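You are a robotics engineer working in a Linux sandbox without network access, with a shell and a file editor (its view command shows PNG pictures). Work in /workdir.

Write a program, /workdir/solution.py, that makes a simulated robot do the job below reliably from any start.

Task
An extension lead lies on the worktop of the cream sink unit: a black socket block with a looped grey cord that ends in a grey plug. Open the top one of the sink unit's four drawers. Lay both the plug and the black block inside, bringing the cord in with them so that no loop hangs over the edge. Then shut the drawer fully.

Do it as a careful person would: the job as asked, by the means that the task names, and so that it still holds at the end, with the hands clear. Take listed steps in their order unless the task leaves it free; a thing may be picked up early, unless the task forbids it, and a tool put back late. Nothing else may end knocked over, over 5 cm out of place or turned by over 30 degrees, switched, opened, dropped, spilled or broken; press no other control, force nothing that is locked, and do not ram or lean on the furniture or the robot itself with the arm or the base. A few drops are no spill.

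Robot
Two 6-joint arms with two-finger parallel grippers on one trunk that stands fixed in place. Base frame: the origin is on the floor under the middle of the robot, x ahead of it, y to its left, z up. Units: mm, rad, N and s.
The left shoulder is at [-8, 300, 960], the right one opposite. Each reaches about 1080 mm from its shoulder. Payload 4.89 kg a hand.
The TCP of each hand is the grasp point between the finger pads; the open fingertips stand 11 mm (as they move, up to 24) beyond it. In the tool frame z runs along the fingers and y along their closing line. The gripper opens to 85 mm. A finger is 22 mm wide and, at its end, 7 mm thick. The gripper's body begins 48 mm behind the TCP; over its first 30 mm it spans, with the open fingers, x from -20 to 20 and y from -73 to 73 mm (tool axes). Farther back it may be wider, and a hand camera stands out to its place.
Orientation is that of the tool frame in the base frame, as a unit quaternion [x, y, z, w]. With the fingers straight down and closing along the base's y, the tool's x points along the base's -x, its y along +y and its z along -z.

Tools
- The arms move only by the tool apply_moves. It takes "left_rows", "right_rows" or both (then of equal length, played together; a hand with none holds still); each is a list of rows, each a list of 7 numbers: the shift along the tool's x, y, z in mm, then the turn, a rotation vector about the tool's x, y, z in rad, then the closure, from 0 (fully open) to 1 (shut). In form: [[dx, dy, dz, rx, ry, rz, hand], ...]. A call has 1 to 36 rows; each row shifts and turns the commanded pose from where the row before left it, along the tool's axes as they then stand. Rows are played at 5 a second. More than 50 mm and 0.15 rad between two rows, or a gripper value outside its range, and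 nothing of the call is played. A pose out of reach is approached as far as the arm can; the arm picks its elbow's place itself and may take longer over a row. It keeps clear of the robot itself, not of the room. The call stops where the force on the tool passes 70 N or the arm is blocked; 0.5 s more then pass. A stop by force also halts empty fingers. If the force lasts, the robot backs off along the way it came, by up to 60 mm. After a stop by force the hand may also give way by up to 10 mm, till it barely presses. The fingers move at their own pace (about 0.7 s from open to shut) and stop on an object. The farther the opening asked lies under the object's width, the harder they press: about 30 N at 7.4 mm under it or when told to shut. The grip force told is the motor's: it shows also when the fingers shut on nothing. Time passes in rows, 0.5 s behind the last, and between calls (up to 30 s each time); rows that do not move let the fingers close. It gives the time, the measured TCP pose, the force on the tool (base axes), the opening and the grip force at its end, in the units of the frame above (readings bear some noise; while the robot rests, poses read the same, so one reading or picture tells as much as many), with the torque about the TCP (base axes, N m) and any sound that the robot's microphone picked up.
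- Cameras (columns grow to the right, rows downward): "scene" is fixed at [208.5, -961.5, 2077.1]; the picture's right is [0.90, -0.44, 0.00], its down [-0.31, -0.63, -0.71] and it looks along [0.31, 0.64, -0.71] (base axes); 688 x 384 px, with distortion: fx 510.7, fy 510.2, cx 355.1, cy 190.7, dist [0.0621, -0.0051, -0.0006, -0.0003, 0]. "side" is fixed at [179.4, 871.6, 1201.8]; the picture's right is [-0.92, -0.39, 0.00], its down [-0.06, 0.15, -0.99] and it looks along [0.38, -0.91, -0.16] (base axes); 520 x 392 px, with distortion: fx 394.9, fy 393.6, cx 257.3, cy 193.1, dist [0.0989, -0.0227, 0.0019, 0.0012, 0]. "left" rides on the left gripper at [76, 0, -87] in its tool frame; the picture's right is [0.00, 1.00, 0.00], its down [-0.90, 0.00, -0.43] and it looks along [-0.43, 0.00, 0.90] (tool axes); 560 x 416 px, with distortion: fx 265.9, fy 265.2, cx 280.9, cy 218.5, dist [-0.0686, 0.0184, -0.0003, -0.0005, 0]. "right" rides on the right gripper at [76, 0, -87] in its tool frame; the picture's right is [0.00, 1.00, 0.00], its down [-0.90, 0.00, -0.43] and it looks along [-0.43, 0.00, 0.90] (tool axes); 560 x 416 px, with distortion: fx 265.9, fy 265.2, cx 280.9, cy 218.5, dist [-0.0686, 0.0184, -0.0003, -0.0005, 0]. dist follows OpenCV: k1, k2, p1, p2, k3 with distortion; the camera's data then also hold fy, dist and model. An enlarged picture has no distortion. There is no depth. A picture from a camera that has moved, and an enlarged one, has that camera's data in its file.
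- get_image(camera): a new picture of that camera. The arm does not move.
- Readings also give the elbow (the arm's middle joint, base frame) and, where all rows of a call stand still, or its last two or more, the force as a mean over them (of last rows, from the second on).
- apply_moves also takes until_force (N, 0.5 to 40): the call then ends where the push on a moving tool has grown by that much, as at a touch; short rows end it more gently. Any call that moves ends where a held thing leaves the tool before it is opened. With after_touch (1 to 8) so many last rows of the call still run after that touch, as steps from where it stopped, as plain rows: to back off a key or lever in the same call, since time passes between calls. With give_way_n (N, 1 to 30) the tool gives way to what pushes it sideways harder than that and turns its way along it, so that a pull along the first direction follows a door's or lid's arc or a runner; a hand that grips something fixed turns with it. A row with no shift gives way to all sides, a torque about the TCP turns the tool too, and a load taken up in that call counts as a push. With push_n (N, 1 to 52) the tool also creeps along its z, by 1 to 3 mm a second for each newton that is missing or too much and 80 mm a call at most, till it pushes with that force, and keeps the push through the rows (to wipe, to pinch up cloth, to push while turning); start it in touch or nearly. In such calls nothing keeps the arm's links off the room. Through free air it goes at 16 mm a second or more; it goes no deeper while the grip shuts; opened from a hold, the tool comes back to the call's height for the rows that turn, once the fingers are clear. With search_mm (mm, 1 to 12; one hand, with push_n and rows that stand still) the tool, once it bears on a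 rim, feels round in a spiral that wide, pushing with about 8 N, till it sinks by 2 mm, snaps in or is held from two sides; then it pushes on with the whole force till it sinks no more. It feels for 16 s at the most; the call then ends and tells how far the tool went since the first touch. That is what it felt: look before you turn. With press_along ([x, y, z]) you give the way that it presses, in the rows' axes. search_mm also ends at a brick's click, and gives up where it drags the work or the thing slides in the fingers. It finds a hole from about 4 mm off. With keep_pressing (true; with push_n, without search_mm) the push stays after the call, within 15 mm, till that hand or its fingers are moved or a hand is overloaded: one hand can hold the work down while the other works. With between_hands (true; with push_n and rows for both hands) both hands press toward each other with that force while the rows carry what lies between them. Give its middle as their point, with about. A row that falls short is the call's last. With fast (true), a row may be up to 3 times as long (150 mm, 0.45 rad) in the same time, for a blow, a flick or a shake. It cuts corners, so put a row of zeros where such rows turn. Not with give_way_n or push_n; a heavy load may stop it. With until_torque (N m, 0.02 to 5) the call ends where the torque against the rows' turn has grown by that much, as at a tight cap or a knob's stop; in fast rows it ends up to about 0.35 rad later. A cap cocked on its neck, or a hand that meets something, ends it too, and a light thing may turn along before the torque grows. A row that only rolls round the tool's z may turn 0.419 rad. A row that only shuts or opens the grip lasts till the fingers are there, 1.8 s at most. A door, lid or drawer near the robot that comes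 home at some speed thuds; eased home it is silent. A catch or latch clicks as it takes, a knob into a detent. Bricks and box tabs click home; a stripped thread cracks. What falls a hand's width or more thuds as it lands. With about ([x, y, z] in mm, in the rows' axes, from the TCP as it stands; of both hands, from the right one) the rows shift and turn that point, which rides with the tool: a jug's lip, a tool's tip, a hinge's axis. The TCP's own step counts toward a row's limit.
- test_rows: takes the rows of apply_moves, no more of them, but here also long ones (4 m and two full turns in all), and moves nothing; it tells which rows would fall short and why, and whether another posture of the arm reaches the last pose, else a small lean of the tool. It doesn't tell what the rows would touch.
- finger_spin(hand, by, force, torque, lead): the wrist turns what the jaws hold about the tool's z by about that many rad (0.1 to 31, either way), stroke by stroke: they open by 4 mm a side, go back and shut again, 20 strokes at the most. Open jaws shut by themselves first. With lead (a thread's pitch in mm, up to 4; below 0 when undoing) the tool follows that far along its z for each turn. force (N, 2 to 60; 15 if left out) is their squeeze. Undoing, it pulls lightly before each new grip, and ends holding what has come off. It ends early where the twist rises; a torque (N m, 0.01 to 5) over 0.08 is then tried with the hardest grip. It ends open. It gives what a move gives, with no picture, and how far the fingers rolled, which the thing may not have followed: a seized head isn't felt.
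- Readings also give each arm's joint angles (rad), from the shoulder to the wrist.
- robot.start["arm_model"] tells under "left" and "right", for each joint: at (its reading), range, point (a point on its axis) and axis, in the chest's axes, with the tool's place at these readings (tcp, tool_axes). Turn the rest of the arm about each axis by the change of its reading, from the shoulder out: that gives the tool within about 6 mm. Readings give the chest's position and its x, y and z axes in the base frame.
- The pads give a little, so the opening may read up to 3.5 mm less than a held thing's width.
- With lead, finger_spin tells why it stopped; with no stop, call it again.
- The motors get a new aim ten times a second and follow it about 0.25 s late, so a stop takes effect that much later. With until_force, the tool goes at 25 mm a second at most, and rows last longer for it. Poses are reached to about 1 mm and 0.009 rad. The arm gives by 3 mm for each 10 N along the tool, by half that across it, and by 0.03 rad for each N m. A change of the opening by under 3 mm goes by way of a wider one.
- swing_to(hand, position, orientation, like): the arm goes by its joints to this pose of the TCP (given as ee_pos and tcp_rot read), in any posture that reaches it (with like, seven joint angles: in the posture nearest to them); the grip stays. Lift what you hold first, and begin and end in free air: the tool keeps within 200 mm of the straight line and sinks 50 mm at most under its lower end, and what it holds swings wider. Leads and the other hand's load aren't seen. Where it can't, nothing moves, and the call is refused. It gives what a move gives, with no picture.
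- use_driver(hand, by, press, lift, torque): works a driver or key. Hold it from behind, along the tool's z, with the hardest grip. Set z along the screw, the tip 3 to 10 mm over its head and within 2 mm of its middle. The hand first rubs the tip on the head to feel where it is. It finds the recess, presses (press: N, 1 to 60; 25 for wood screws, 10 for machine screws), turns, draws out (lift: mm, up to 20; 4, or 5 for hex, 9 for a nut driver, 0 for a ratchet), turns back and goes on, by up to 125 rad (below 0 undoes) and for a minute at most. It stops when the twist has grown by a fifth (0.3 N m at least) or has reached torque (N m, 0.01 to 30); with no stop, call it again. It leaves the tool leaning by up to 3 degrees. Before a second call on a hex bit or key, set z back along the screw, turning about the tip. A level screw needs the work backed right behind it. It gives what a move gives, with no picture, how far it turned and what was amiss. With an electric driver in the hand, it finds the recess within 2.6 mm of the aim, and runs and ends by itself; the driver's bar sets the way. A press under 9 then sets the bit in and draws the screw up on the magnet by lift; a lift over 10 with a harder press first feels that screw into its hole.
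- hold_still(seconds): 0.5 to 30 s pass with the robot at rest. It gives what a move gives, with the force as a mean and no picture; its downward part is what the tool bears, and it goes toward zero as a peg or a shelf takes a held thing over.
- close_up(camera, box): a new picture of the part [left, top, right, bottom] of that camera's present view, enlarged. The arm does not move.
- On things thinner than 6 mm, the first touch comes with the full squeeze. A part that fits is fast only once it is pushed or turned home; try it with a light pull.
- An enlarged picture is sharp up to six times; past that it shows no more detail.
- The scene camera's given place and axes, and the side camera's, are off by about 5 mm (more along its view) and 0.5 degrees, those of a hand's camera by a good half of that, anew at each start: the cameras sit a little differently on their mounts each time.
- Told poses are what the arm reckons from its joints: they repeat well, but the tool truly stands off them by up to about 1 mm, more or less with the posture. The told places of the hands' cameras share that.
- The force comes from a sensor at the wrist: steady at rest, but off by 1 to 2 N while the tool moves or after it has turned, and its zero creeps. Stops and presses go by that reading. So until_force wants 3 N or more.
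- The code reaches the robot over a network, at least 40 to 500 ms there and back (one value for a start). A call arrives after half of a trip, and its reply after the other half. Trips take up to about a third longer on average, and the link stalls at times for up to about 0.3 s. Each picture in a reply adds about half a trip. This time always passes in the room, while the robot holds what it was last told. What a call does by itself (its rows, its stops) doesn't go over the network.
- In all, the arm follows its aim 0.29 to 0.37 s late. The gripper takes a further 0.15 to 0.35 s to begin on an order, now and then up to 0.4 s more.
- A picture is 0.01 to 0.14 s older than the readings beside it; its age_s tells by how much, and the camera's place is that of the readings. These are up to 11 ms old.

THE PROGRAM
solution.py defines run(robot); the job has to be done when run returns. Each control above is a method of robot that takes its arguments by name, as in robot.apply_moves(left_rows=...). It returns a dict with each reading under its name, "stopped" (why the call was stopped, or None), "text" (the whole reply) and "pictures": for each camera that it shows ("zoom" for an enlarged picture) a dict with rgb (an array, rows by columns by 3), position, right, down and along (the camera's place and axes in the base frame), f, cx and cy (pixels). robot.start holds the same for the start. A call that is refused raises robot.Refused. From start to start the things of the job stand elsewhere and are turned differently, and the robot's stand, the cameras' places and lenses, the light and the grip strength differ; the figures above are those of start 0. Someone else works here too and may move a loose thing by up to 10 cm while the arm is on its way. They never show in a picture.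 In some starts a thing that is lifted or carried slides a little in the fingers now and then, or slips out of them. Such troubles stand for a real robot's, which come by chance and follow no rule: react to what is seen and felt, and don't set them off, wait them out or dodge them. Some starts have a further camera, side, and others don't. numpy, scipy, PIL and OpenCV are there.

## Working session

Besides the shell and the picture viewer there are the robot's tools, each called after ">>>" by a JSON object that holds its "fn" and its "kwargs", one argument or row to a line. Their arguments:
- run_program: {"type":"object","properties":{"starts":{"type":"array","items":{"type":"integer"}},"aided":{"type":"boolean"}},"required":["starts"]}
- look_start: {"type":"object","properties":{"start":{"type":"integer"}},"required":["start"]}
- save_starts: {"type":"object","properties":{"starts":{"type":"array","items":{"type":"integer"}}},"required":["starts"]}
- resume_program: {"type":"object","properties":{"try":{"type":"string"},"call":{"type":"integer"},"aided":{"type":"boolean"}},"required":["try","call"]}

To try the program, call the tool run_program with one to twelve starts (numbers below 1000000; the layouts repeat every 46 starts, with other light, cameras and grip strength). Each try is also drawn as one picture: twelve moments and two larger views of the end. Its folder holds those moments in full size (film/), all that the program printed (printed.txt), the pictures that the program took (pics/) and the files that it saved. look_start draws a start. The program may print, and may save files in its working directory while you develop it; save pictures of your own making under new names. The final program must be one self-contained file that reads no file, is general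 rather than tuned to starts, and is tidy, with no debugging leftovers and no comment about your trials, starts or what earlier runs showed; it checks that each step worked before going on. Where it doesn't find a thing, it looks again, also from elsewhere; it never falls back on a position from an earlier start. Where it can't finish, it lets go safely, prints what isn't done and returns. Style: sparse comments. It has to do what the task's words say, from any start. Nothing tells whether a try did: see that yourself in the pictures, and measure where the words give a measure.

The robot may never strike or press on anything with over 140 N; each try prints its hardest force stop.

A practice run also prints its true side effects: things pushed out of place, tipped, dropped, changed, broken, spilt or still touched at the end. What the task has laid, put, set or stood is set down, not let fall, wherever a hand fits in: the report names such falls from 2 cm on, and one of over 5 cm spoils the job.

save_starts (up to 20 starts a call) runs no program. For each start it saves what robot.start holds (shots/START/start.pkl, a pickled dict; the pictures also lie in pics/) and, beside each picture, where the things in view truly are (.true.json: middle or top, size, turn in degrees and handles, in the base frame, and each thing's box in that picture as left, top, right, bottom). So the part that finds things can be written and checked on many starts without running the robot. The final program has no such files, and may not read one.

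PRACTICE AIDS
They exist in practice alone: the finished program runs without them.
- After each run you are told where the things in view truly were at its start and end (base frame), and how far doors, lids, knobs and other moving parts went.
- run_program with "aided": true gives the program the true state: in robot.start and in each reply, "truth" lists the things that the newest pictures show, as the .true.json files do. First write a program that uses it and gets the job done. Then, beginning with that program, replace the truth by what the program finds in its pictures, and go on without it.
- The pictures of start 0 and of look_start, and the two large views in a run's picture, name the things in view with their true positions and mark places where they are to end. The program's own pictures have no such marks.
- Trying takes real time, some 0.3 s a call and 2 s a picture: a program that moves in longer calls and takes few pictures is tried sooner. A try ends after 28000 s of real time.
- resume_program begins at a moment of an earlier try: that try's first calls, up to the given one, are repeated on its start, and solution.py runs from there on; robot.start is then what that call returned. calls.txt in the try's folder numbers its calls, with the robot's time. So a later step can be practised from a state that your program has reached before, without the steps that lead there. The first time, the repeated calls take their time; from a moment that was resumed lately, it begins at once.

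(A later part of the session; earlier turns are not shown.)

>>> {"fn": "run_program", "kwargs": {
  "starts": [0,1,2,3,7,10,12,13,25,32,39,42],
  "aided": true
}}

```text
start 0: the program ran to its end; ended at 100 s after 56 calls; force stops 0; side effects: none; picture: runs/011_start0/film.png
truly, at the start (base frame, mm): top sink unit drawer middle [925.0, -139.0, 787.0], slid to 0.0 (shut 0.0, open 475.0); extension plug middle [837.0, -202.0, 930.0], turned -32.0 degrees; extension block middle [977.0, 110.0, 938.0], turned -1.0 degrees
truly, at the end (base frame, mm): top sink unit drawer middle [464.0, -139.0, 787.0], slid to 460.6 (shut 0.0, open 475.0); extension plug middle [426.0, -340.0, 788.0], turned -30.0 degrees; top sink unit drawer inside top [530.0, -139.0, 768.0], turned -90.0 degrees; extension block middle [526.0, -25.0, 797.0], turned 8.0 degrees; extension lead middle [526.0, -55.0, 808.0]
truly, parts that move: top sink unit drawer slides from 0 (shut) to 475 (open) mm: 0 at the start, 0 to 460.7 on the way, 460.6 at the end; second sink unit drawer slides from 0 (shut) to 475 (open) mm: 0 at the start, 0 to 0 on the way, 0 at the end; third sink unit drawer slides from 0 (shut) to 475 (open) mm: 0 at the start, 0 to 0 on the way, 0 at the end; soap pump slides from 0 (shut) to 13 (open) mm: -0 at the start, -0 to -0 on the way, -0 at the end
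 30.0/  49 opened travel=461.93 gaps 38 85
 40.6/  75 survey fit=0.57 score=0.90 gaps 85 85
 40.6/  77 plan cost=3.92 grasps=((3.20 72 24.00) (0.00 40 0.00)) downs=([-148.3  122.1  812.8] [-249.5 -161.9  792. ]) gaps 85 85
 51.9/  92 close fit=0.60 near=0.76 score=0.96 shifts=l[ 0.5  0.1 -0.3] r[-1.9 -1.6 -0. ] turn=[ 0.4 -0.1 -0.1] spin=-10.00 block=[976.8 109.6 937.7] plug=[ 832.6 -200.9  935. ] gaps 85 85
 59.2/ 101 take hand=right short=0.50 gap=42.20 want=40 force=[-0.2  0.  -0.4] gaps 85 42
 65.8/ 114 take hand=left short=0.27 gap=74.50 want=72 force=[-0.1 -0.1  0. ] gaps 74 42
 65.8/ 114 feed length=189.85 room=185.91 rise=70 back=0 first=50.00 second=30.00 gaps 74 42
 67.5/ 119 lifted gaps 74 42
 72.7/ 135 stage gaps 74 42
 74.7/ 142 stage gaps 74 42
 76.9/ 150 stage gaps 74 42
 79.4/ 159 stage gaps 74 42
   stopped: stopped in row 6 (left hand): the force on the tool changed by as much as was asked; the commanded pose now lies on the row's line, as far along as the tool got {'left': (array([ 0.4, -0.4, -2. ]), array([532.1, -16.6, 813.2]))}
 83.2/ 171 down hand=left z=0.37 gaps 74 42
   stopped: stopped in row 6 (right hand): the force on the tool changed by as much as was asked; the commanded pose now lies on the row's line, as far along as the tool got {'right': (array([-0.4, -0.8,  0.5]), array([ 430.5, -299.7,  791.4]))}
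 85.5/ 177 down hand=right z=-0.60 gaps 74 42
 99.0/ 198 laid gaps 85 85

start 1: the program ran to its end; ended at 93 s after 56 calls; force stops 0; side effects: none; picture: runs/011_start1/film.png
truly, at the start (base frame, mm): top sink unit drawer middle [924.0, -139.0, 787.0], slid to 0.0 (shut 0.0, open 475.0); extension plug middle [794.0, -210.0, 930.0], turned 74.0 degrees; extension block middle [820.0, 176.0, 941.0], turned -69.0 degrees; extension block switch middle [841.0, 133.0, 963.0], turned to -10.0 degrees (shut -10.0, open 10.0); extension lead middle [832.0, 82.0, 922.0]
truly, at the end (base frame, mm): top sink unit drawer middle [462.0, -139.0, 787.0], slid to 462.2 (shut 0.0, open 475.0); extension plug middle [689.0, -278.0, 929.0], turned 104.0 degrees; top sink unit drawer inside top [529.0, -139.0, 768.0], turned -90.0 degrees; extension block middle [486.0, -6.0, 799.0], turned -32.0 degrees; extension block switch middle [528.0, -28.0, 820.0], turned to -10.0 degrees (shut -10.0, open 10.0); extension lead middle [556.0, -75.0, 793.0]
truly, parts that move: top sink unit drawer slides from 0 (shut) to 475 (open) mm: 0 at the start, 0 to 462.5 on the way, 462.2 at the end; extension block switch turns from -10 (shut) to 10 (open) degrees: -10 at the start, -10 to -10 on the way, -10 at the end; second sink unit drawer slides from 0 (shut) to 475 (open) mm: 0 at the start, 0 to 0 on the way, 0 at the end; third sink unit drawer slides from 0 (shut) to 475 (open) mm: 0 at the start, 0 to 0 on the way, 0 at the end; soap pump slides from 0 (shut) to 13 (open) mm: -0 at the start, -0 to -0 on the way, -0 at the end
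 28.6/  46 opened travel=463.16 gaps 38 85
 39.2/  70 survey fit=0.72 score=0.92 gaps 85 85
 39.2/  71 plan cost=2.65 grasps=((0.90 72 7.41) (0.00 40 0.00)) downs=([-204.3  141.   791.9] [-245.3 -160.4  792. ]) gaps 85 85
 51.7/  89 close fit=0.73 near=0.84 score=0.87 shifts=l[-0.4 -0.2  0.8] r[-0.8 -2.4 -0. ] turn=[ 0.5 -0.3  0.1] spin=0.00 block=[819.5 176.1 941.6] plug=[ 798.4 -213.3  935. ] gaps 85 85
 58.3/  97 take hand=right short=1.05 gap=46.00 want=40 force=[-0.4  0.   0.5] gaps 85 46
 64.5/ 108 take hand=left short=0.67 gap=72.00 want=72 force=[ 0.4  0.1 -0.4] gaps 72 46
 64.5/ 108 feed length=206.32 room=211.75 rise=70 back=0 first=0.00 second=0.00 gaps 72 46
 66.0/ 113 lifted gaps 72 34
   stopped: stopped in row 2 (right hand): the held thing left the tool; the commanded pose is now the measured one {'left': (array([ 1. ,  0.2, -3.7]), array([799.5, 191.6, 971.5])), 'right': (array([ 0.2, -0.5, -0.3]), array([ 784.6, -217.6,  973.1]))}
 67.0/ 117 stage gaps 72 0
 71.2/ 131 stage gaps 72 0
 72.4/ 136 stage gaps 72 0
 74.1/ 141 stage gaps 72 0
   stopped: stopped in row 5 (left hand): the force on the tool changed by as much as was asked; the commanded pose now lies on the row's line, as far along as the tool got {'left': (array([ 0. , -0.2, -1.9]), array([475.7,   1.1, 799.3]))}
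 77.3/ 152 down hand=left z=7.39 gaps 72 0
   stopped: stopped in row 6 (right hand): the force on the tool changed by as much as was asked; the commanded pose now lies on the row's line, as far along as the tool got {'right': (array([0.3, 0.2, 1.1]), array([ 434.6, -300. ,  791.4]))}
 79.4/ 156 down hand=right z=-0.60 gaps 72 0
 92.2/ 176 laid gaps 85 85

start 2: the program ran to its end; ended at 129 s after 56 calls; force stops 1, the hardest at 70 N; side effects: none; picture: runs/011_start2/film.png
truly, at the start (base frame, mm): top sink unit drawer middle [875.0, -39.0, 787.0], slid to 0.0 (shut 0.0, open 475.0); extension plug middle [846.0, -227.0, 928.0], turned 35.0 degrees; extension block middle [662.0, 1.0, 942.0], turned 83.0 degrees; extension block switch middle [648.0, 49.0, 926.0], turned to -10.0 degrees (shut -10.0, open 10.0)
truly, at the end (base frame, mm): top sink unit drawer middle [452.0, -39.0, 787.0], slid to 422.6 (shut 0.0, open 475.0); extension plug middle [398.0, -175.0, 787.0], turned -19.0 degrees; top sink unit drawer inside top [518.0, -39.0, 768.0], turned -90.0 degrees; extension block middle [453.0, 105.0, 800.0], turned 41.0 degrees; extension lead middle [608.0, -49.0, 785.0]; extension block switch middle [475.0, 150.0, 783.0], turned to -10.0 degrees (shut -10.0, open 10.0)
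truly, parts that move: top sink unit drawer slides from 0 (shut) to 475 (open) mm: 0 at the start, 0 to 423.1 on the way, 422.6 at the end; extension block switch turns from -10 (shut) to 10 (open) degrees: -10 at the start, -10 to -10 on the way, -10 at the end; second sink unit drawer slides from 0 (shut) to 475 (open) mm: 0 at the start, 0 to 0 on the way, 0 at the end; third sink unit drawer slides from 0 (shut) to 475 (open) mm: 0 at the start, 0 to 0 on the way, 0 at the end; soap pump slides from 0 (shut) to 13 (open) mm: -0 at the start, -0 to -0 on the way, -0 at the end
 34.5/  60 opened travel=412.15 gaps 38 85
 49.8/  96 survey fit=0.68 score=0.92 gaps 85 85
 49.8/ 100 plan cost=7.18 grasps=((2.95 46 40.32) (2.80 40 0.00)) downs=([-170.4  162.   810.3] [-223.7 -142.3  792. ]) gaps 85 85
 66.8/ 119 close fit=0.69 near=0.67 score=0.90 shifts=l[ 0.1 -0.1  0.4] r[ 1.1 -4.4 -0. ] turn=[ 0.2  1.3 -0.3] spin=0.00 block=[661.7   1.  942.1] plug=[ 850.6 -233.   935. ] gaps 85 85
 76.6/ 130 take hand=right short=0.59 gap=46.00 want=40 force=[-0.7 -1.4 -0.4] gaps 85 46
 85.7/ 145 take hand=left short=0.68 gap=45.50 want=46 force=[-0.6 -0.4  0.4] gaps 46 46
 85.7/ 146 feed length=360.99 room=184.07 rise=130 back=152.70 first=39.58 second=24.55 gaps 46 46
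 87.7/ 151 lifted gaps 46 46
 94.6/ 174 stage gaps 46 46
 97.5/ 183 stage gaps 46 46
101.1/ 194 stage gaps 46 46
103.9/ 203 stage gaps 46 46
   stopped: stopped in row 6 (left hand): the force on the tool changed by as much as was asked; the commanded pose now lies on the row's line, as far along as the tool got {'left': (array([ 0.1,  0.3, -1.5]), array([459.3, 123.1, 811.3]))}
109.0/ 216 down hand=left z=0.96 gaps 46 46
   stopped: stopped in row 6 (right hand): the force on the tool changed by as much as was asked; the commanded pose now lies on the row's line, as far along as the tool got {'right': (array([ 0.7, -0.6,  1.8]), array([ 406.9, -180.9,  791.6]))}
111.5/ 221 down hand=right z=-0.40 gaps 46 46
   stopped: stopped in row 4 (left hand): the force on the tool passed its limit at 70 N (the readings are from after the stop); the commanded pose is now the measured one {'left': (array([ 1.7, -3.3, -1. ]), array([448.8, 126.7, 829.8])), 'right': (array([ 2.3, -0.4, -1.9]), array([ 407.2, -181.3,  824.3]))}
126.6/ 248 laid gaps 85 85

start 3: the program ran to its end; ended at 98 s after 56 calls; force stops 0; side effects: none; picture: runs/011_start3/film.png
truly, at the start (base frame, mm): top sink unit drawer middle [825.0, -39.0, 787.0], slid to 0.0 (shut 0.0, open 475.0); extension plug middle [685.0, -200.0, 930.0], turned 148.0 degrees; extension block middle [841.0, 143.0, 933.0], turned -26.0 degrees; extension lead middle [732.0, 41.0, 928.0]; extension block switch middle [882.0, 124.0, 959.0], turned to -10.0 degrees (shut -10.0, open 10.0)
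truly, at the end (base frame, mm): top sink unit drawer middle [465.0, -39.0, 787.0], slid to 359.6 (shut 0.0, open 475.0); extension plug middle [531.0, -241.0, 788.0], turned 178.0 degrees; top sink unit drawer inside top [531.0, -39.0, 768.0], turned -90.0 degrees; extension block middle [446.0, 141.0, 790.0], turned 9.0 degrees; extension block switch middle [491.0, 149.0, 816.0], turned to -10.0 degrees (shut -10.0, open 10.0); extension lead middle [421.0, -1.0, 788.0]; soap pump middle [1038.0, 197.0, 1054.0], slid to -0.0 (shut 0.0, open 13.0); soap dispenser middle [1038.0, 190.0, 966.0], turned -180.0 degrees
truly, parts that move: top sink unit drawer slides from 0 (shut) to 475 (open) mm: 0 at the start, 0 to 359.6 on the way, 359.6 at the end; extension block switch turns from -10 (shut) to 10 (open) degrees: -10 at the start, -10 to -10 on the way, -10 at the end; second sink unit drawer slides from 0 (shut) to 475 (open) mm: 0 at the start, 0 to 0 on the way, 0 at the end; third sink unit drawer slides from 0 (shut) to 475 (open) mm: 0 at the start, 0 to 0 on the way, 0 at the end; soap pump slides from 0 (shut) to 13 (open) mm: -0 at the start, -0 to -0 on the way, -0 at the end
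 29.9/  55 opened travel=361.33 gaps 38 85
 40.1/  79 survey fit=0.70 score=0.88 gaps 85 85
 40.1/  80 plan cost=4.73 grasps=((0.52 72 0.56) (0.00 40 0.00)) downs=([-136.4  180.   788.8] [ -70.3 -194.2  792. ]) gaps 85 85
 50.7/  93 close fit=0.71 near=0.82 score=0.92 shifts=l[-0.2 -0.1  0.2] r[-0.3 -0.3 -0. ] turn=[ 0.5 -0.1 -0. ] spin=10.00 block=[839.  142.2 934. ] plug=[ 681.9 -205.3  935. ] gaps 85 85
 58.3/ 102 take hand=right short=0.69 gap=46.40 want=40 force=[-0.3 -0.2  0. ] gaps 85 46
 65.2/ 116 take hand=left short=0.62 gap=71.80 want=72 force=[-0.4  0.9 -0.5] gaps 72 46
 65.2/ 116 feed length=150 room=90.35 rise=70 back=42.31 first=15.00 second=9.00 gaps 72 46
 66.9/ 121 lifted gaps 72 46
 71.7/ 137 stage gaps 72 46
 73.3/ 142 stage gaps 72 46
 75.4/ 149 stage gaps 72 46
 77.8/ 160 stage gaps 72 46
   stopped: stopped in row 6 (left hand): the force on the tool changed by as much as was asked; the commanded pose now lies on the row's line, as far along as the tool got {'left': (array([ 1.4,  0.7, -0.9]), array([443.7, 140.4, 792.2]))}
 81.6/ 173 down hand=left z=3.41 gaps 72 46
   stopped: stopped in row 6 (right hand): the force on the tool changed by as much as was asked; the commanded pose now lies on the row's line, as far along as the tool got {'right': (array([ 1. , -0.9,  0.8]), array([ 510.3, -233.8,  792.2]))}
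 83.8/ 181 down hand=right z=0.20 gaps 72 46
 96.8/ 210 laid gaps 85 85

start 7: the program ran to its end; ended at 103 s after 56 calls; force stops 0; side effects: none; picture: runs/011_start7/film.png
truly, at the start (base frame, mm): top sink unit drawer middle [825.0, -39.0, 787.0], slid to 0.0 (shut 0.0, open 475.0); extension plug middle [686.0, -333.0, 931.0], turned -14.0 degrees; extension block middle [890.0, 229.0, 933.0], turned 98.0 degrees; extension block switch middle [883.0, 274.0, 959.0], turned to -10.0 degrees (shut -10.0, open 10.0); extension lead middle [854.0, 27.0, 919.0]
truly, at the end (base frame, mm): top sink unit drawer middle [462.0, -39.0, 787.0], slid to 362.3 (shut 0.0, open 475.0); extension plug middle [375.0, -257.0, 789.0], turned -34.0 degrees; top sink unit drawer inside top [529.0, -39.0, 768.0], turned -90.0 degrees; extension block middle [428.0, 99.0, 798.0], turned 129.0 degrees; extension block switch middle [399.0, 135.0, 824.0], turned to -10.0 degrees (shut -10.0, open 10.0); extension lead middle [482.0, 0.0, 775.0]; soap pump middle [1038.0, 196.0, 1054.0], slid to -0.0 (shut 0.0, open 13.0); soap dispenser middle [1038.0, 190.0, 966.0], turned 180.0 degrees
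truly, parts that move: top sink unit drawer slides from 0 (shut) to 475 (open) mm: 0 at the start, 0 to 362.3 on the way, 362.3 at the end; extension block switch turns from -10 (shut) to 10 (open) degrees: -10 at the start, -10 to -10 on the way, -10 at the end; second sink unit drawer slides from 0 (shut) to 475 (open) mm: 0 at the start, 0 to 0 on the way, 0 at the end; third sink unit drawer slides from 0 (shut) to 475 (open) mm: 0 at the start, 0 to 0 on the way, 0 at the end; soap pump slides from 0 (shut) to 13 (open) mm: -0 at the start, -0 to -0 on the way, -0 at the end
 28.4/  52 opened travel=363.16 gaps 38 85
 38.5/  78 survey fit=0.65 score=0.85 gaps 85 85
 38.5/  80 plan cost=4.31 grasps=((0.65 72 3.77) (1.06 40 0.00)) downs=([-153.   135.1  788.7] [-205.3 -160.4  792. ]) gaps 85 85
 51.9/  97 close fit=0.68 near=0.87 score=0.92 shifts=l[ 0.6  0.1 -0.6] r[ 0.3 -3.7 -0. ] turn=[0.1 0.2 0.3] spin=10.00 block=[890.4 227.7 933.1] plug=[ 687.5 -333.9  935. ] gaps 85 85
 59.9/ 107 take hand=right short=0.37 gap=45.40 want=40 force=[0.4 0.  1. ] gaps 85 45
 66.4/ 117 take hand=left short=0.57 gap=73.40 want=72 force=[-0.1 -0.3  0. ] gaps 73 45
 66.4/ 117 feed length=245.03 room=166.13 rise=70 back=68.69 first=43.93 second=30.00 gaps 73 45
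 68.0/ 122 lifted gaps 73 45
 73.6/ 140 stage gaps 73 45
 76.2/ 147 stage gaps 73 45
 78.0/ 152 stage gaps 73 45
 81.0/ 161 stage gaps 73 45
   stopped: stopped in row 5 (left hand): the force on the tool changed by as much as was asked; the commanded pose now lies on the row's line, as far along as the tool got {'left': (array([-0.4,  0.3, -1.2]), array([427.2,  96.3, 795. ]))}
 84.3/ 169 down hand=left z=6.27 gaps 73 45
   stopped: stopped in row 6 (right hand): the force on the tool changed by as much as was asked; the commanded pose now lies on the row's line, as far along as the tool got {'right': (array([ 0.2, -0.3,  0.8]), array([ 374.2, -199.3,  790.9]))}
 86.5/ 174 down hand=right z=-1.10 gaps 73 45
101.8/ 195 laid gaps 85 85

start 10: the program ran to its end; ended at 72 s after 31 calls; force stops 0; side effects: extension block is still touched; extension plug is still touched; picture: runs/011_start10/film.png
truly, at the start (base frame, mm): top sink unit drawer middle [925.0, 61.0, 787.0], slid to 0.0 (shut 0.0, open 475.0); extension plug middle [736.0, -182.0, 931.0], turned -20.0 degrees; extension block middle [992.0, 441.0, 944.0], turned 127.0 degrees
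truly, at the end (base frame, mm): top sink unit drawer middle [465.0, 61.0, 787.0], slid to 459.1 (shut 0.0, open 475.0); extension plug middle [735.0, -183.0, 932.0], turned -19.0 degrees; top sink unit drawer inside top [532.0, 61.0, 768.0], turned -90.0 degrees; extension block middle [997.0, 431.0, 944.0], turned 120.0 degrees; extension block switch middle [981.0, 475.0, 968.0], turned to -10.0 degrees (shut -10.0, open 10.0); soap dispenser middle [1138.0, 290.0, 966.0], turned 180.0 degrees; soap pump middle [1138.0, 296.0, 1054.0], slid to -0.0 (shut 0.0, open 13.0); extension lead middle [868.0, 204.0, 938.0]; second sink unit drawer middle [925.0, 61.0, 641.0], slid to 0.0 (shut 0.0, open 475.0)
truly, parts that move: top sink unit drawer slides from 0 (shut) to 475 (open) mm: 0 at the start, 0 to 459.1 on the way, 459.1 at the end; second sink unit drawer slides from 0 (shut) to 475 (open) mm: 0 at the start, 0 to 0 on the way, 0 at the end; third sink unit drawer slides from 0 (shut) to 475 (open) mm: 0 at the start, 0 to 0 on the way, 0 at the end; extension block switch turns from -10 (shut) to 10 (open) degrees: -10 at the start, -10 to -10 on the way, -10 at the end; soap pump slides from 0 (shut) to 13 (open) mm: -0 at the start, -0 to -0 on the way, -0 at the end; tap spout turns from 0 (shut) to 60 (open) degrees: 0 at the start, 0 to 0 on the way, 0 at the end; tap lever turns from 0 (shut) to 40 (open) degrees: -0 at the start, -0 to -0 on the way, -0 at the end
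 29.7/  49 opened travel=452.82 gaps 85 38
 40.6/  73 survey fit=0.48 score=0.84 gaps 85 85
 40.6/  75 plan cost=12.45 grasps=((5.96 46 49.20) (3.16 40 0.00)) downs=([-141.    89.5  811.4] [-302.8 -169.8  792. ]) gaps 85 85
 58.4/  97 close fit=0.46 near=0.47 score=0.94 shifts=l[-0.5 -0.7  0.8] r[-2.1  1.2 -0. ] turn=[2.3 0.3 1.9] spin=0.00 block=[984.9 436.9 936.3] plug=[ 738.2 -186.5  935. ] gaps 85 85
 65.4/ 105 take hand=right short=0.22 gap=45.60 want=40 force=[-0.1 -0.1 -0.3] gaps 85 46
   stopped: stopped in row 3 (left hand): the force on the tool changed by as much as was asked; the commanded pose now lies on the row's line, as far along as the tool got {'left': (array([ 1. , -0.3,  1.4]), array([992.4, 441.9, 965.5]))}
 71.6/ 122 take hand=left short=14.56 gap=64.40 want=46 force=[-0.8  0.2  5.3] gaps 64 45
Not done: missed

start 12: the program ran to its end; ended at 103 s after 56 calls; force stops 0; side effects: none; picture: runs/011_start12/film.png
truly, at the start (base frame, mm): top sink unit drawer middle [824.0, -139.0, 787.0], slid to 0.0 (shut 0.0, open 475.0); extension plug middle [707.0, -256.0, 931.0], turned 3.0 degrees; extension block middle [736.0, 258.0, 935.0], turned 73.0 degrees; extension block switch middle [749.0, 302.0, 961.0], turned to -10.0 degrees (shut -10.0, open 10.0)
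truly, at the end (base frame, mm): top sink unit drawer middle [464.0, -139.0, 787.0], slid to 360.1 (shut 0.0, open 475.0); extension plug middle [449.0, -312.0, 788.0], turned -15.0 degrees; top sink unit drawer inside top [531.0, -139.0, 768.0], turned -90.0 degrees; extension block middle [383.0, -3.0, 790.0], turned 98.0 degrees; extension block switch middle [376.0, 43.0, 816.0], turned to -10.0 degrees (shut -10.0, open 10.0); extension lead middle [518.0, -59.0, 774.0]; soap pump middle [1038.0, 96.0, 1054.0], slid to -0.0 (shut 0.0, open 13.0); soap dispenser middle [1038.0, 90.0, 966.0], turned 180.0 degrees
truly, parts that move: top sink unit drawer slides from 0 (shut) to 475 (open) mm: 0 at the start, 0 to 360.1 on the way, 360.1 at the end; extension block switch turns from -10 (shut) to 10 (open) degrees: -10 at the start, -10 to -10 on the way, -10 at the end; second sink unit drawer slides from 0 (shut) to 475 (open) mm: 0 at the start, 0 to 0 on the way, 0 at the end; third sink unit drawer slides from 0 (shut) to 475 (open) mm: 0 at the start, 0 to 0 on the way, 0 at the end; soap pump slides from 0 (shut) to 13 (open) mm: -0 at the start, -0 to -0 on the way, -0 at the end
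 28.7/  53 opened travel=361.14 gaps 38 85
 40.1/  80 survey fit=0.70 score=0.89 gaps 85 85
 40.1/  81 plan cost=4.64 grasps=((2.41 72 2.69) (0.00 40 0.00)) downs=([-191.8   99.3  788.8] [-144.  -160.4  792. ]) gaps 85 85
 52.7/  97 close fit=0.70 near=0.77 score=0.88 shifts=l[-0.2  0.4 -0.1] r[-1.6 -2.8 -0. ] turn=[-0.2 -1.1  0. ] spin=-10.00 block=[735.4 258.5 934. ] plug=[ 709.6 -262.6  935. ] gaps 85 85
 60.2/ 105 take hand=right short=0.33 gap=46.00 want=40 force=[-0.4 -0.2  1.9] gaps 85 46
 66.8/ 115 take hand=left short=0.62 gap=72.40 want=72 force=[ 1.  -0.5  3.3] gaps 72 46
 66.8/ 115 feed length=273.94 room=154.95 rise=70 back=109.89 first=38.36 second=30.00 gaps 72 46
 68.5/ 120 lifted gaps 72 46
 74.0/ 137 stage gaps 72 46
 76.8/ 147 stage gaps 72 46
 79.1/ 153 stage gaps 72 46
 81.4/ 160 stage gaps 72 46
   stopped: stopped in row 6 (left hand): the force on the tool changed by as much as was asked; the commanded pose now lies on the row's line, as far along as the tool got {'left': (array([-0.4, -0.7, -1.1]), array([388.5, -39.8, 788.7]))}
 85.3/ 171 down hand=left z=-0.13 gaps 72 46
   stopped: stopped in row 6 (right hand): the force on the tool changed by as much as was asked; the commanded pose now lies on the row's line, as far along as the tool got {'right': (array([0.5, 0.4, 1.2]), array([ 435.3, -299.6,  792.2]))}
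 87.4/ 176 down hand=right z=0.20 gaps 72 46
102.6/ 198 laid gaps 85 85

start 13: the program ran to its end; ended at 101 s after 56 calls; force stops 0; side effects: none; picture: runs/011_start13/film.png
truly, at the start (base frame, mm): top sink unit drawer middle [925.0, -39.0, 787.0], slid to 0.0 (shut 0.0, open 475.0); extension plug middle [1057.0, -113.0, 931.0], turned -4.0 degrees; extension block middle [788.0, 119.0, 933.0], turned -24.0 degrees; extension block switch middle [830.0, 100.0, 959.0], turned to -10.0 degrees (shut -10.0, open 10.0)
truly, at the end (base frame, mm): top sink unit drawer middle [463.0, -39.0, 787.0], slid to 461.1 (shut 0.0, open 475.0); extension plug middle [382.0, -200.0, 790.0], turned -47.0 degrees; top sink unit drawer inside top [530.0, -39.0, 768.0], turned -90.0 degrees; extension block middle [382.0, 97.0, 790.0], turned -72.0 degrees; extension lead middle [472.0, -119.0, 774.0]
truly, parts that move: top sink unit drawer slides from 0 (shut) to 475 (open) mm: 0 at the start, 0 to 461.2 on the way, 461.1 at the end; extension block switch turns from -10 (shut) to 10 (open) degrees: -10 at the start, -10 to -10 on the way, -10 at the end; second sink unit drawer slides from 0 (shut) to 475 (open) mm: 0 at the start, 0 to 0 on the way, 0 at the end; third sink unit drawer slides from 0 (shut) to 475 (open) mm: 0 at the start, 0 to 0 on the way, 0 at the end; soap pump slides from 0 (shut) to 13 (open) mm: -0 at the start, -0 to -0 on the way, -0 at the end
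 29.5/  46 opened travel=462.59 gaps 38 85
 40.8/  69 survey fit=0.72 score=0.83 gaps 85 85
 40.8/  71 plan cost=3.59 grasps=((0.56 72 1.49) (1.96 40 48.00)) downs=([-297.7  135.   787.1] [-297.6 -165.   792. ]) gaps 85 85
 52.6/  86 close fit=0.76 near=0.88 score=0.80 shifts=l[-0.1 -0.   0.1] r[-2.1  1.9 -0. ] turn=[0.2 0.  0.1] spin=0.00 block=[789.  118.2 932.1] plug=[1058.9 -114.3  935. ] gaps 85 85
 59.9/  95 take hand=right short=0.52 gap=43.60 want=40 force=[-0.1  1.2  0.3] gaps 85 44
 66.6/ 107 take hand=left short=0.29 gap=72.50 want=72 force=[-0.8 -0.3 -0.4] gaps 72 44
 66.6/ 107 feed length=349.12 room=284.63 rise=70 back=57.40 first=29.14 second=25.45 gaps 72 44
 68.2/ 112 lifted gaps 72 44
 75.3/ 136 stage gaps 72 40
 77.3/ 145 stage gaps 72 40
 79.2/ 151 stage gaps 72 40
 81.5/ 159 stage gaps 72 40
   stopped: stopped in row 6 (left hand): the force on the tool changed by as much as was asked; the commanded pose now lies on the row's line, as far along as the tool got {'left': (array([ 0.7, -0.3, -1.6]), array([383. ,  95.8, 787. ]))}
 85.2/ 170 down hand=left z=-0.05 gaps 72 40
   stopped: stopped in row 6 (right hand): the force on the tool changed by as much as was asked; the commanded pose now lies on the row's line, as far along as the tool got {'right': (array([-0.1,  0.2,  2.5]), array([ 383.4, -203.2,  796.1]))}
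 87.1/ 175 down hand=right z=4.10 gaps 72 40
100.5/ 198 laid gaps 85 85

start 25: the program ran to its end; ended at 100 s after 56 calls; force stops 0; side effects: none; picture: runs/011_start25/film.png
truly, at the start (base frame, mm): top sink unit drawer middle [975.0, 11.0, 787.0], slid to 0.0 (shut 0.0, open 475.0); extension plug middle [941.0, -120.0, 930.0], turned -89.0 degrees; extension block middle [854.0, 53.0, 933.0], turned 106.0 degrees; extension block switch middle [841.0, 97.0, 959.0], turned to -10.0 degrees (shut -10.0, open 10.0)
truly, at the end (base frame, mm): top sink unit drawer middle [516.0, 11.0, 787.0], slid to 458.4 (shut 0.0, open 475.0); extension plug middle [448.0, -98.0, 788.0], turned -109.0 degrees; top sink unit drawer inside top [583.0, 11.0, 768.0], turned -90.0 degrees; extension block middle [421.0, 100.0, 790.0], turned 90.0 degrees; extension block switch middle [420.0, 146.0, 816.0], turned to -10.0 degrees (shut -10.0, open 10.0); extension lead middle [551.0, 63.0, 773.0]
truly, parts that move: top sink unit drawer slides from 0 (shut) to 475 (open) mm: 0 at the start, 0 to 458.4 on the way, 458.4 at the end; extension block switch turns from -10 (shut) to 10 (open) degrees: -10 at the start, -10 to -10 on the way, -10 at the end; second sink unit drawer slides from 0 (shut) to 475 (open) mm: 0 at the start, 0 to 0 on the way, 0 at the end; third sink unit drawer slides from 0 (shut) to 475 (open) mm: 0 at the start, 0 to 0 on the way, 0 at the end; soap pump slides from 0 (shut) to 13 (open) mm: -0 at the start, -0 to -0 on the way, -0 at the end
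 30.6/  55 opened travel=460.53 gaps 85 38
 40.4/  78 survey fit=0.78 score=0.82 gaps 85 85
 40.4/  79 plan cost=6.22 grasps=((4.19 72 12.20) (1.96 40 48.00)) downs=([-310.7   90.   788.3] [-276.3 -104.4  792. ]) gaps 85 85
 52.1/  94 close fit=0.68 near=0.89 score=0.82 shifts=l[-0.9  0.2  0.8] r[-1.3  1.9 -0. ] turn=[-0.3 -0.6 -0.4] spin=0.00 block=[855.1  52.  934.1] plug=[ 943.6 -122.4  935. ] gaps 85 85
 59.6/ 103 take hand=right short=0.45 gap=40.80 want=40 force=[-0.1  0.1  0.4] gaps 85 41
 66.2/ 115 take hand=left short=0.46 gap=72.40 want=72 force=[ 0.1 -0.2 -0.3] gaps 72 41
 66.2/ 115 feed length=284.93 room=280.45 rise=70 back=0 first=36.63 second=30.00 gaps 72 41
 67.9/ 120 lifted gaps 72 41
 73.0/ 137 stage gaps 72 40
 74.9/ 145 stage gaps 72 40
 76.4/ 151 stage gaps 72 40
 78.9/ 162 stage gaps 72 40
   stopped: stopped in row 6 (left hand): the force on the tool changed by as much as was asked; the commanded pose now lies on the row's line, as far along as the tool got {'left': (array([-0.3,  0. , -1.4]), array([420.4,  99.3, 789.8]))}
 82.6/ 174 down hand=left z=1.51 gaps 72 40
   stopped: stopped in row 6 (right hand): the force on the tool changed by as much as was asked; the commanded pose now lies on the row's line, as far along as the tool got {'right': (array([0.5, 0.2, 0.9]), array([454.5, -94.3, 797. ]))}
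 84.5/ 179 down hand=right z=5.00 gaps 72 40
 98.8/ 205 laid gaps 85 85

start 32: the program ran to its end; ended at 106 s after 56 calls; force stops 0; side effects: none; picture: runs/011_start32/film.png
truly, at the start (base frame, mm): top sink unit drawer middle [925.0, 61.0, 787.0], slid to 0.0 (shut 0.0, open 475.0); extension plug middle [864.0, -181.0, 927.0], turned 51.0 degrees; extension block middle [842.0, 388.0, 937.0], turned 26.0 degrees; extension block switch middle [882.0, 408.0, 965.0], turned to -10.0 degrees (shut -10.0, open 10.0); extension lead middle [942.0, 226.0, 918.0]
truly, at the end (base frame, mm): top sink unit drawer middle [466.0, 61.0, 787.0], slid to 458.6 (shut 0.0, open 475.0); extension plug middle [462.0, -165.0, 785.0], turned 19.0 degrees; top sink unit drawer inside top [532.0, 61.0, 768.0], turned -90.0 degrees; extension block middle [416.0, 208.0, 795.0], turned 44.0 degrees; extension block switch middle [447.0, 239.0, 824.0], turned to -10.0 degrees (shut -10.0, open 10.0); extension lead middle [540.0, 136.0, 774.0]
truly, parts that move: top sink unit drawer slides from 0 (shut) to 475 (open) mm: 0 at the start, 0 to 458.6 on the way, 458.6 at the end; extension block switch turns from -10 (shut) to 10 (open) degrees: -10 at the start, -10 to -10 on the way, -10 at the end; second sink unit drawer slides from 0 (shut) to 475 (open) mm: 0 at the start, 0 to 0 on the way, 0 at the end; third sink unit drawer slides from 0 (shut) to 475 (open) mm: 0 at the start, 0 to 0 on the way, 0 at the end; soap pump slides from 0 (shut) to 13 (open) mm: -0 at the start, -0 to -0 on the way, -0 at the end
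 32.4/  55 opened travel=460.32 gaps 85 38
 43.2/  78 survey fit=0.71 score=0.93 gaps 85 85
 43.2/  79 plan cost=2.45 grasps=((0.07 72 1.63) (0.40 40 12.00)) downs=([-264.9  150.1  787.2] [-265.3 -150.   792. ]) gaps 85 85
 55.9/  96 close fit=0.72 near=0.87 score=0.94 shifts=l[ 0.2  0.5 -0.3] r[ 0.8 -8.1 -0. ] turn=[-0.5 -0.2 -0. ] spin=-10.00 block=[841.9 388.2 936.9] plug=[ 868.7 -188.7  935. ] gaps 85 85
 64.0/ 106 take hand=right short=0.44 gap=45.60 want=40 force=[ 0.1 -0.1  0.1] gaps 85 46
 70.9/ 119 take hand=left short=0.25 gap=72.00 want=72 force=[ 0.3 -0.4  0.5] gaps 72 46
 70.9/ 119 feed length=265.79 room=252.12 rise=70 back=4.29 first=39.76 second=30.00 gaps 72 46
 72.7/ 125 lifted gaps 72 46
 78.1/ 142 stage gaps 72 45
 80.3/ 149 stage gaps 72 45
 82.1/ 155 stage gaps 72 45
 84.6/ 164 stage gaps 72 45
   stopped: stopped in row 6 (left hand): the force on the tool changed by as much as was asked; the commanded pose now lies on the row's line, as far along as the tool got {'left': (array([-0.2,  0.3, -1.3]), array([415.9, 211.6, 791.8]))}
 88.6/ 176 down hand=left z=4.62 gaps 72 45
   stopped: stopped in row 6 (right hand): the force on the tool changed by as much as was asked; the commanded pose now lies on the row's line, as far along as the tool got {'right': (array([0.2, 0. , 1.1]), array([415.4, -88.8, 793.8]))}
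 90.8/ 180 down hand=right z=1.80 gaps 72 45
104.9/ 203 laid gaps 85 85

start 39: the program ran to its end; ended at 94 s after 56 calls; force stops 0; side effects: none; picture: runs/011_start39/film.png
truly, at the start (base frame, mm): top sink unit drawer middle [1105.0, 132.0, 787.0], slid to 0.0 (shut 0.0, open 475.0); extension plug middle [1002.0, -11.0, 928.0], turned 64.0 degrees; extension block middle [790.0, 228.0, 933.0], turned 58.0 degrees; extension block switch middle [814.0, 268.0, 959.0], turned to -10.0 degrees (shut -10.0, open 10.0)
truly, at the end (base frame, mm): top sink unit drawer middle [778.0, -196.0, 787.0], slid to 463.4 (shut 0.0, open 475.0); extension plug middle [852.0, -361.0, 786.0], turned 71.0 degrees; top sink unit drawer inside top [825.0, -149.0, 768.0], turned -45.0 degrees; extension block middle [627.0, -135.0, 790.0], turned 61.0 degrees; extension block switch middle [650.0, -95.0, 816.0], turned to -10.0 degrees (shut -10.0, open 10.0); extension lead middle [808.0, -80.0, 774.0]; soap pump middle [1090.0, 449.0, 1054.0], slid to -0.0 (shut 0.0, open 13.0)
truly, parts that move: top sink unit drawer slides from 0 (shut) to 475 (open) mm: 0 at the start, 0 to 463.4 on the way, 463.4 at the end; extension block switch turns from -10 (shut) to 10 (open) degrees: -10 at the start, -10 to -10 on the way, -10 at the end; second sink unit drawer slides from 0 (shut) to 475 (open) mm: 0 at the start, 0 to 0 on the way, 0 at the end; third sink unit drawer slides from 0 (shut) to 475 (open) mm: 0 at the start, 0 to 0 on the way, 0 at the end; soap pump slides from 0 (shut) to 13 (open) mm: -0 at the start, -0 to -0 on the way, -0 at the end
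 28.5/  46 opened travel=462.75 gaps 85 38
 37.7/  67 survey fit=0.74 score=0.90 gaps 85 85
 37.7/  68 plan cost=2.81 grasps=((0.52 72 0.59) (1.96 40 48.00)) downs=([-282.8  150.   787.7] [-282.8 -171.4  792. ]) gaps 85 85
 48.1/  81 close fit=0.71 near=0.86 score=0.85 shifts=l[-0.1  0.1 -0.4] r[-4.  -7.3 -0. ] turn=[0.2 0.9 0. ] spin=0.00 block=[789.6 228.2 932.3] plug=[1002.5  -16.4  935. ] gaps 85 85
 55.1/  89 take hand=right short=0.70 gap=49.00 want=40 force=[-0.7  0.   0.3] gaps 85 49
 61.4/  99 take hand=left short=0.70 gap=72.00 want=72 force=[-0.8  0.4  2.5] gaps 72 49
 61.4/  99 feed length=338.00 room=269.76 rise=70 back=60.90 first=18.12 second=15.81 gaps 72 49
 62.9/ 103 lifted gaps 72 49
 68.7/ 123 stage gaps 72 48
 71.0/ 129 stage gaps 72 48
 72.7/ 135 stage gaps 72 48
 75.0/ 143 stage gaps 72 48
   stopped: stopped in row 6 (left hand): the force on the tool changed by as much as was asked; the commanded pose now lies on the row's line, as far along as the tool got {'left': (array([-0.1,  0.2, -1.4]), array([ 627. , -136.2,  786.9]))}
 78.6/ 153 down hand=left z=-0.79 gaps 72 48
   stopped: stopped in row 6 (right hand): the force on the tool changed by as much as was asked; the commanded pose now lies on the row's line, as far along as the tool got {'right': (array([-0.2, -0.7,  1.5]), array([ 853.5, -363.1,  798. ]))}
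 80.4/ 157 down hand=right z=6.00 gaps 72 48
 93.7/ 179 laid gaps 85 85

start 42: the program ran to its end; ended at 100 s after 56 calls; force stops 0; side effects: none; picture: runs/011_start42/film.png
truly, at the start (base frame, mm): top sink unit drawer middle [825.0, 61.0, 787.0], slid to 0.0 (shut 0.0, open 475.0); extension plug middle [946.0, -175.0, 926.0], turned 94.0 degrees; extension block middle [649.0, 184.0, 933.0], turned -22.0 degrees; extension block switch middle [692.0, 167.0, 959.0], turned to -10.0 degrees (shut -10.0, open 10.0)
truly, at the end (base frame, mm): top sink unit drawer middle [463.0, 61.0, 787.0], slid to 362.0 (shut 0.0, open 475.0); extension plug middle [395.0, -100.0, 783.0], turned 34.0 degrees; top sink unit drawer inside top [529.0, 61.0, 768.0], turned -90.0 degrees; extension block middle [396.0, 197.0, 790.0], turned -58.0 degrees; extension lead middle [564.0, 6.0, 776.0]; extension block switch middle [421.0, 158.0, 816.0], turned to -10.0 degrees (shut -10.0, open 10.0); soap pump middle [1038.0, 296.0, 1054.0], slid to -0.0 (shut 0.0, open 13.0); soap dispenser middle [1038.0, 290.0, 966.0], turned 180.0 degrees
truly, parts that move: top sink unit drawer slides from 0 (shut) to 475 (open) mm: 0 at the start, 0 to 362.1 on the way, 362 at the end; extension block switch turns from -10 (shut) to 10 (open) degrees: -10 at the start, -10 to -10 on the way, -10 at the end; second sink unit drawer slides from 0 (shut) to 475 (open) mm: 0 at the start, 0 to 0 on the way, 0 at the end; third sink unit drawer slides from 0 (shut) to 475 (open) mm: 0 at the start, 0 to 0 on the way, 0 at the end; soap pump slides from 0 (shut) to 13 (open) mm: -0 at the start, -0 to -0 on the way, -0 at the end
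 28.6/  54 opened travel=363.25 gaps 85 38
 38.2/  75 survey fit=0.69 score=0.88 gaps 85 85
 38.2/  76 plan cost=4.91 grasps=((0.51 72 0.29) (1.74 40 15.57)) downs=([-183.2  135.   788. ] [-183.2 -165.   797. ]) gaps 85 85
 50.1/  91 close fit=0.73 near=0.87 score=0.91 shifts=l[ 0.2 -0.  -0.1] r[  5.4 -11.   -0. ] turn=[-0.1  0.2 -0. ] spin=0.00 block=[649.3 183.2 932.9] plug=[ 952.8 -183.6  935. ] gaps 85 85
 57.0/ 100 take hand=right short=0.86 gap=43.70 want=40 force=[0.1 0.2 2.5] gaps 85 44
 63.4/ 110 take hand=left short=0.57 gap=72.00 want=72 force=[-0.3  0.5  0.4] gaps 72 44
 63.4/ 110 feed length=387.34 room=170.25 rise=70 back=210.72 first=26.03 second=22.78 gaps 72 44
 65.0/ 114 lifted gaps 72 44
 72.3/ 140 stage gaps 72 44
 74.5/ 149 stage gaps 72 44
 78.3/ 163 stage gaps 72 44
 81.0/ 172 stage gaps 72 44
   stopped: stopped in row 6 (left hand): the force on the tool changed by as much as was asked; the commanded pose now lies on the row's line, as far along as the tool got {'left': (array([-0.3, -0.4, -2.4]), array([396.1, 196. , 787.9]))}
 84.6/ 182 down hand=left z=-0.15 gaps 72 44
   stopped: stopped in row 6 (right hand): the force on the tool changed by as much as was asked; the commanded pose now lies on the row's line, as far along as the tool got {'right': (array([0. , 0.5, 0.7]), array([ 395.8, -104.6,  799.5]))}
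 86.5/ 187 down hand=right z=2.50 gaps 72 44
 99.5/ 211 laid gaps 85 85
```

```bash
cd /workdir; ls; ls dev runs | head -150; wc -l dev/*.py
```

```text
__pycache__
dev
m.py
mont.py
pics
runs
shots
solution.py
start0
summ.py
v
dev:
a_head.py
b_pic.py
base.py
bl.pkl
build.sh
c_block.py
cal.pkl
d_cord.py
e1.py
e2.py
e_plug.py
f2_plan.py
f_body.py
g_job.py
hull.npy
kin.py
off.py
ortho.py
scenes.pkl
scenes2.pkl
t1.py
t10.py
t11.py
t12.py
t13.py
t2.py
t3.py
t4.py
t5.py
t6.py
t7.py
t8.py
t9.py
tl.py
z_dbg.py

runs:
004_start0
005_start0
006_start25
007_start0
007_start1
007_start10
007_start11
007_start2
007_start3
007_start4
007_start5
007_start6
007_start7
007_start8
007_start9
008_start12
008_start13
008_start14
008_start15
008_start16
008_start17
008_start18
008_start19
008_start20
008_start21
008_start22
008_start23
009_start24
009_start25
009_start26
009_start27
009_start28
009_start29
009_start30
009_start31
009_start32
009_start33
009_start34
009_start35
010_start36
010_start37
010_start38
010_start39
010_start40
010_start41
010_start42
010_start43
010_start44
010_start45
011_start0
011_start1
011_start10
011_start12
011_start13
011_start2
011_start25
011_start3
011_start32
011_start39
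011_start42
011_start7
   86 dev/a_head.py
  258 dev/b_pic.py
   77 dev/base.py
  103 dev/c_block.py
  148 dev/d_cord.py
   25 dev/e1.py
   30 dev/e2.py
   52 dev/e_plug.py
  120 dev/f2_plan.py
  130 dev/f_body.py
  334 dev/g_job.py
   16 dev/kin.py
   31 dev/off.py
   27 dev/ortho.py
   23 dev/t1.py
   13 dev/t10.py
   11 dev/t11.py
   33 dev/t12.py
   13 dev/t13.py
   17 dev/t2.py
   15 dev/t3.py
   26 dev/t4.py
   20 dev/t5.py
   11 dev/t6.py
   38 dev/t7.py
   16 dev/t8.py
   12 dev/t9.py
   24 dev/tl.py
   45 dev/z_dbg.py
 1754 total
```

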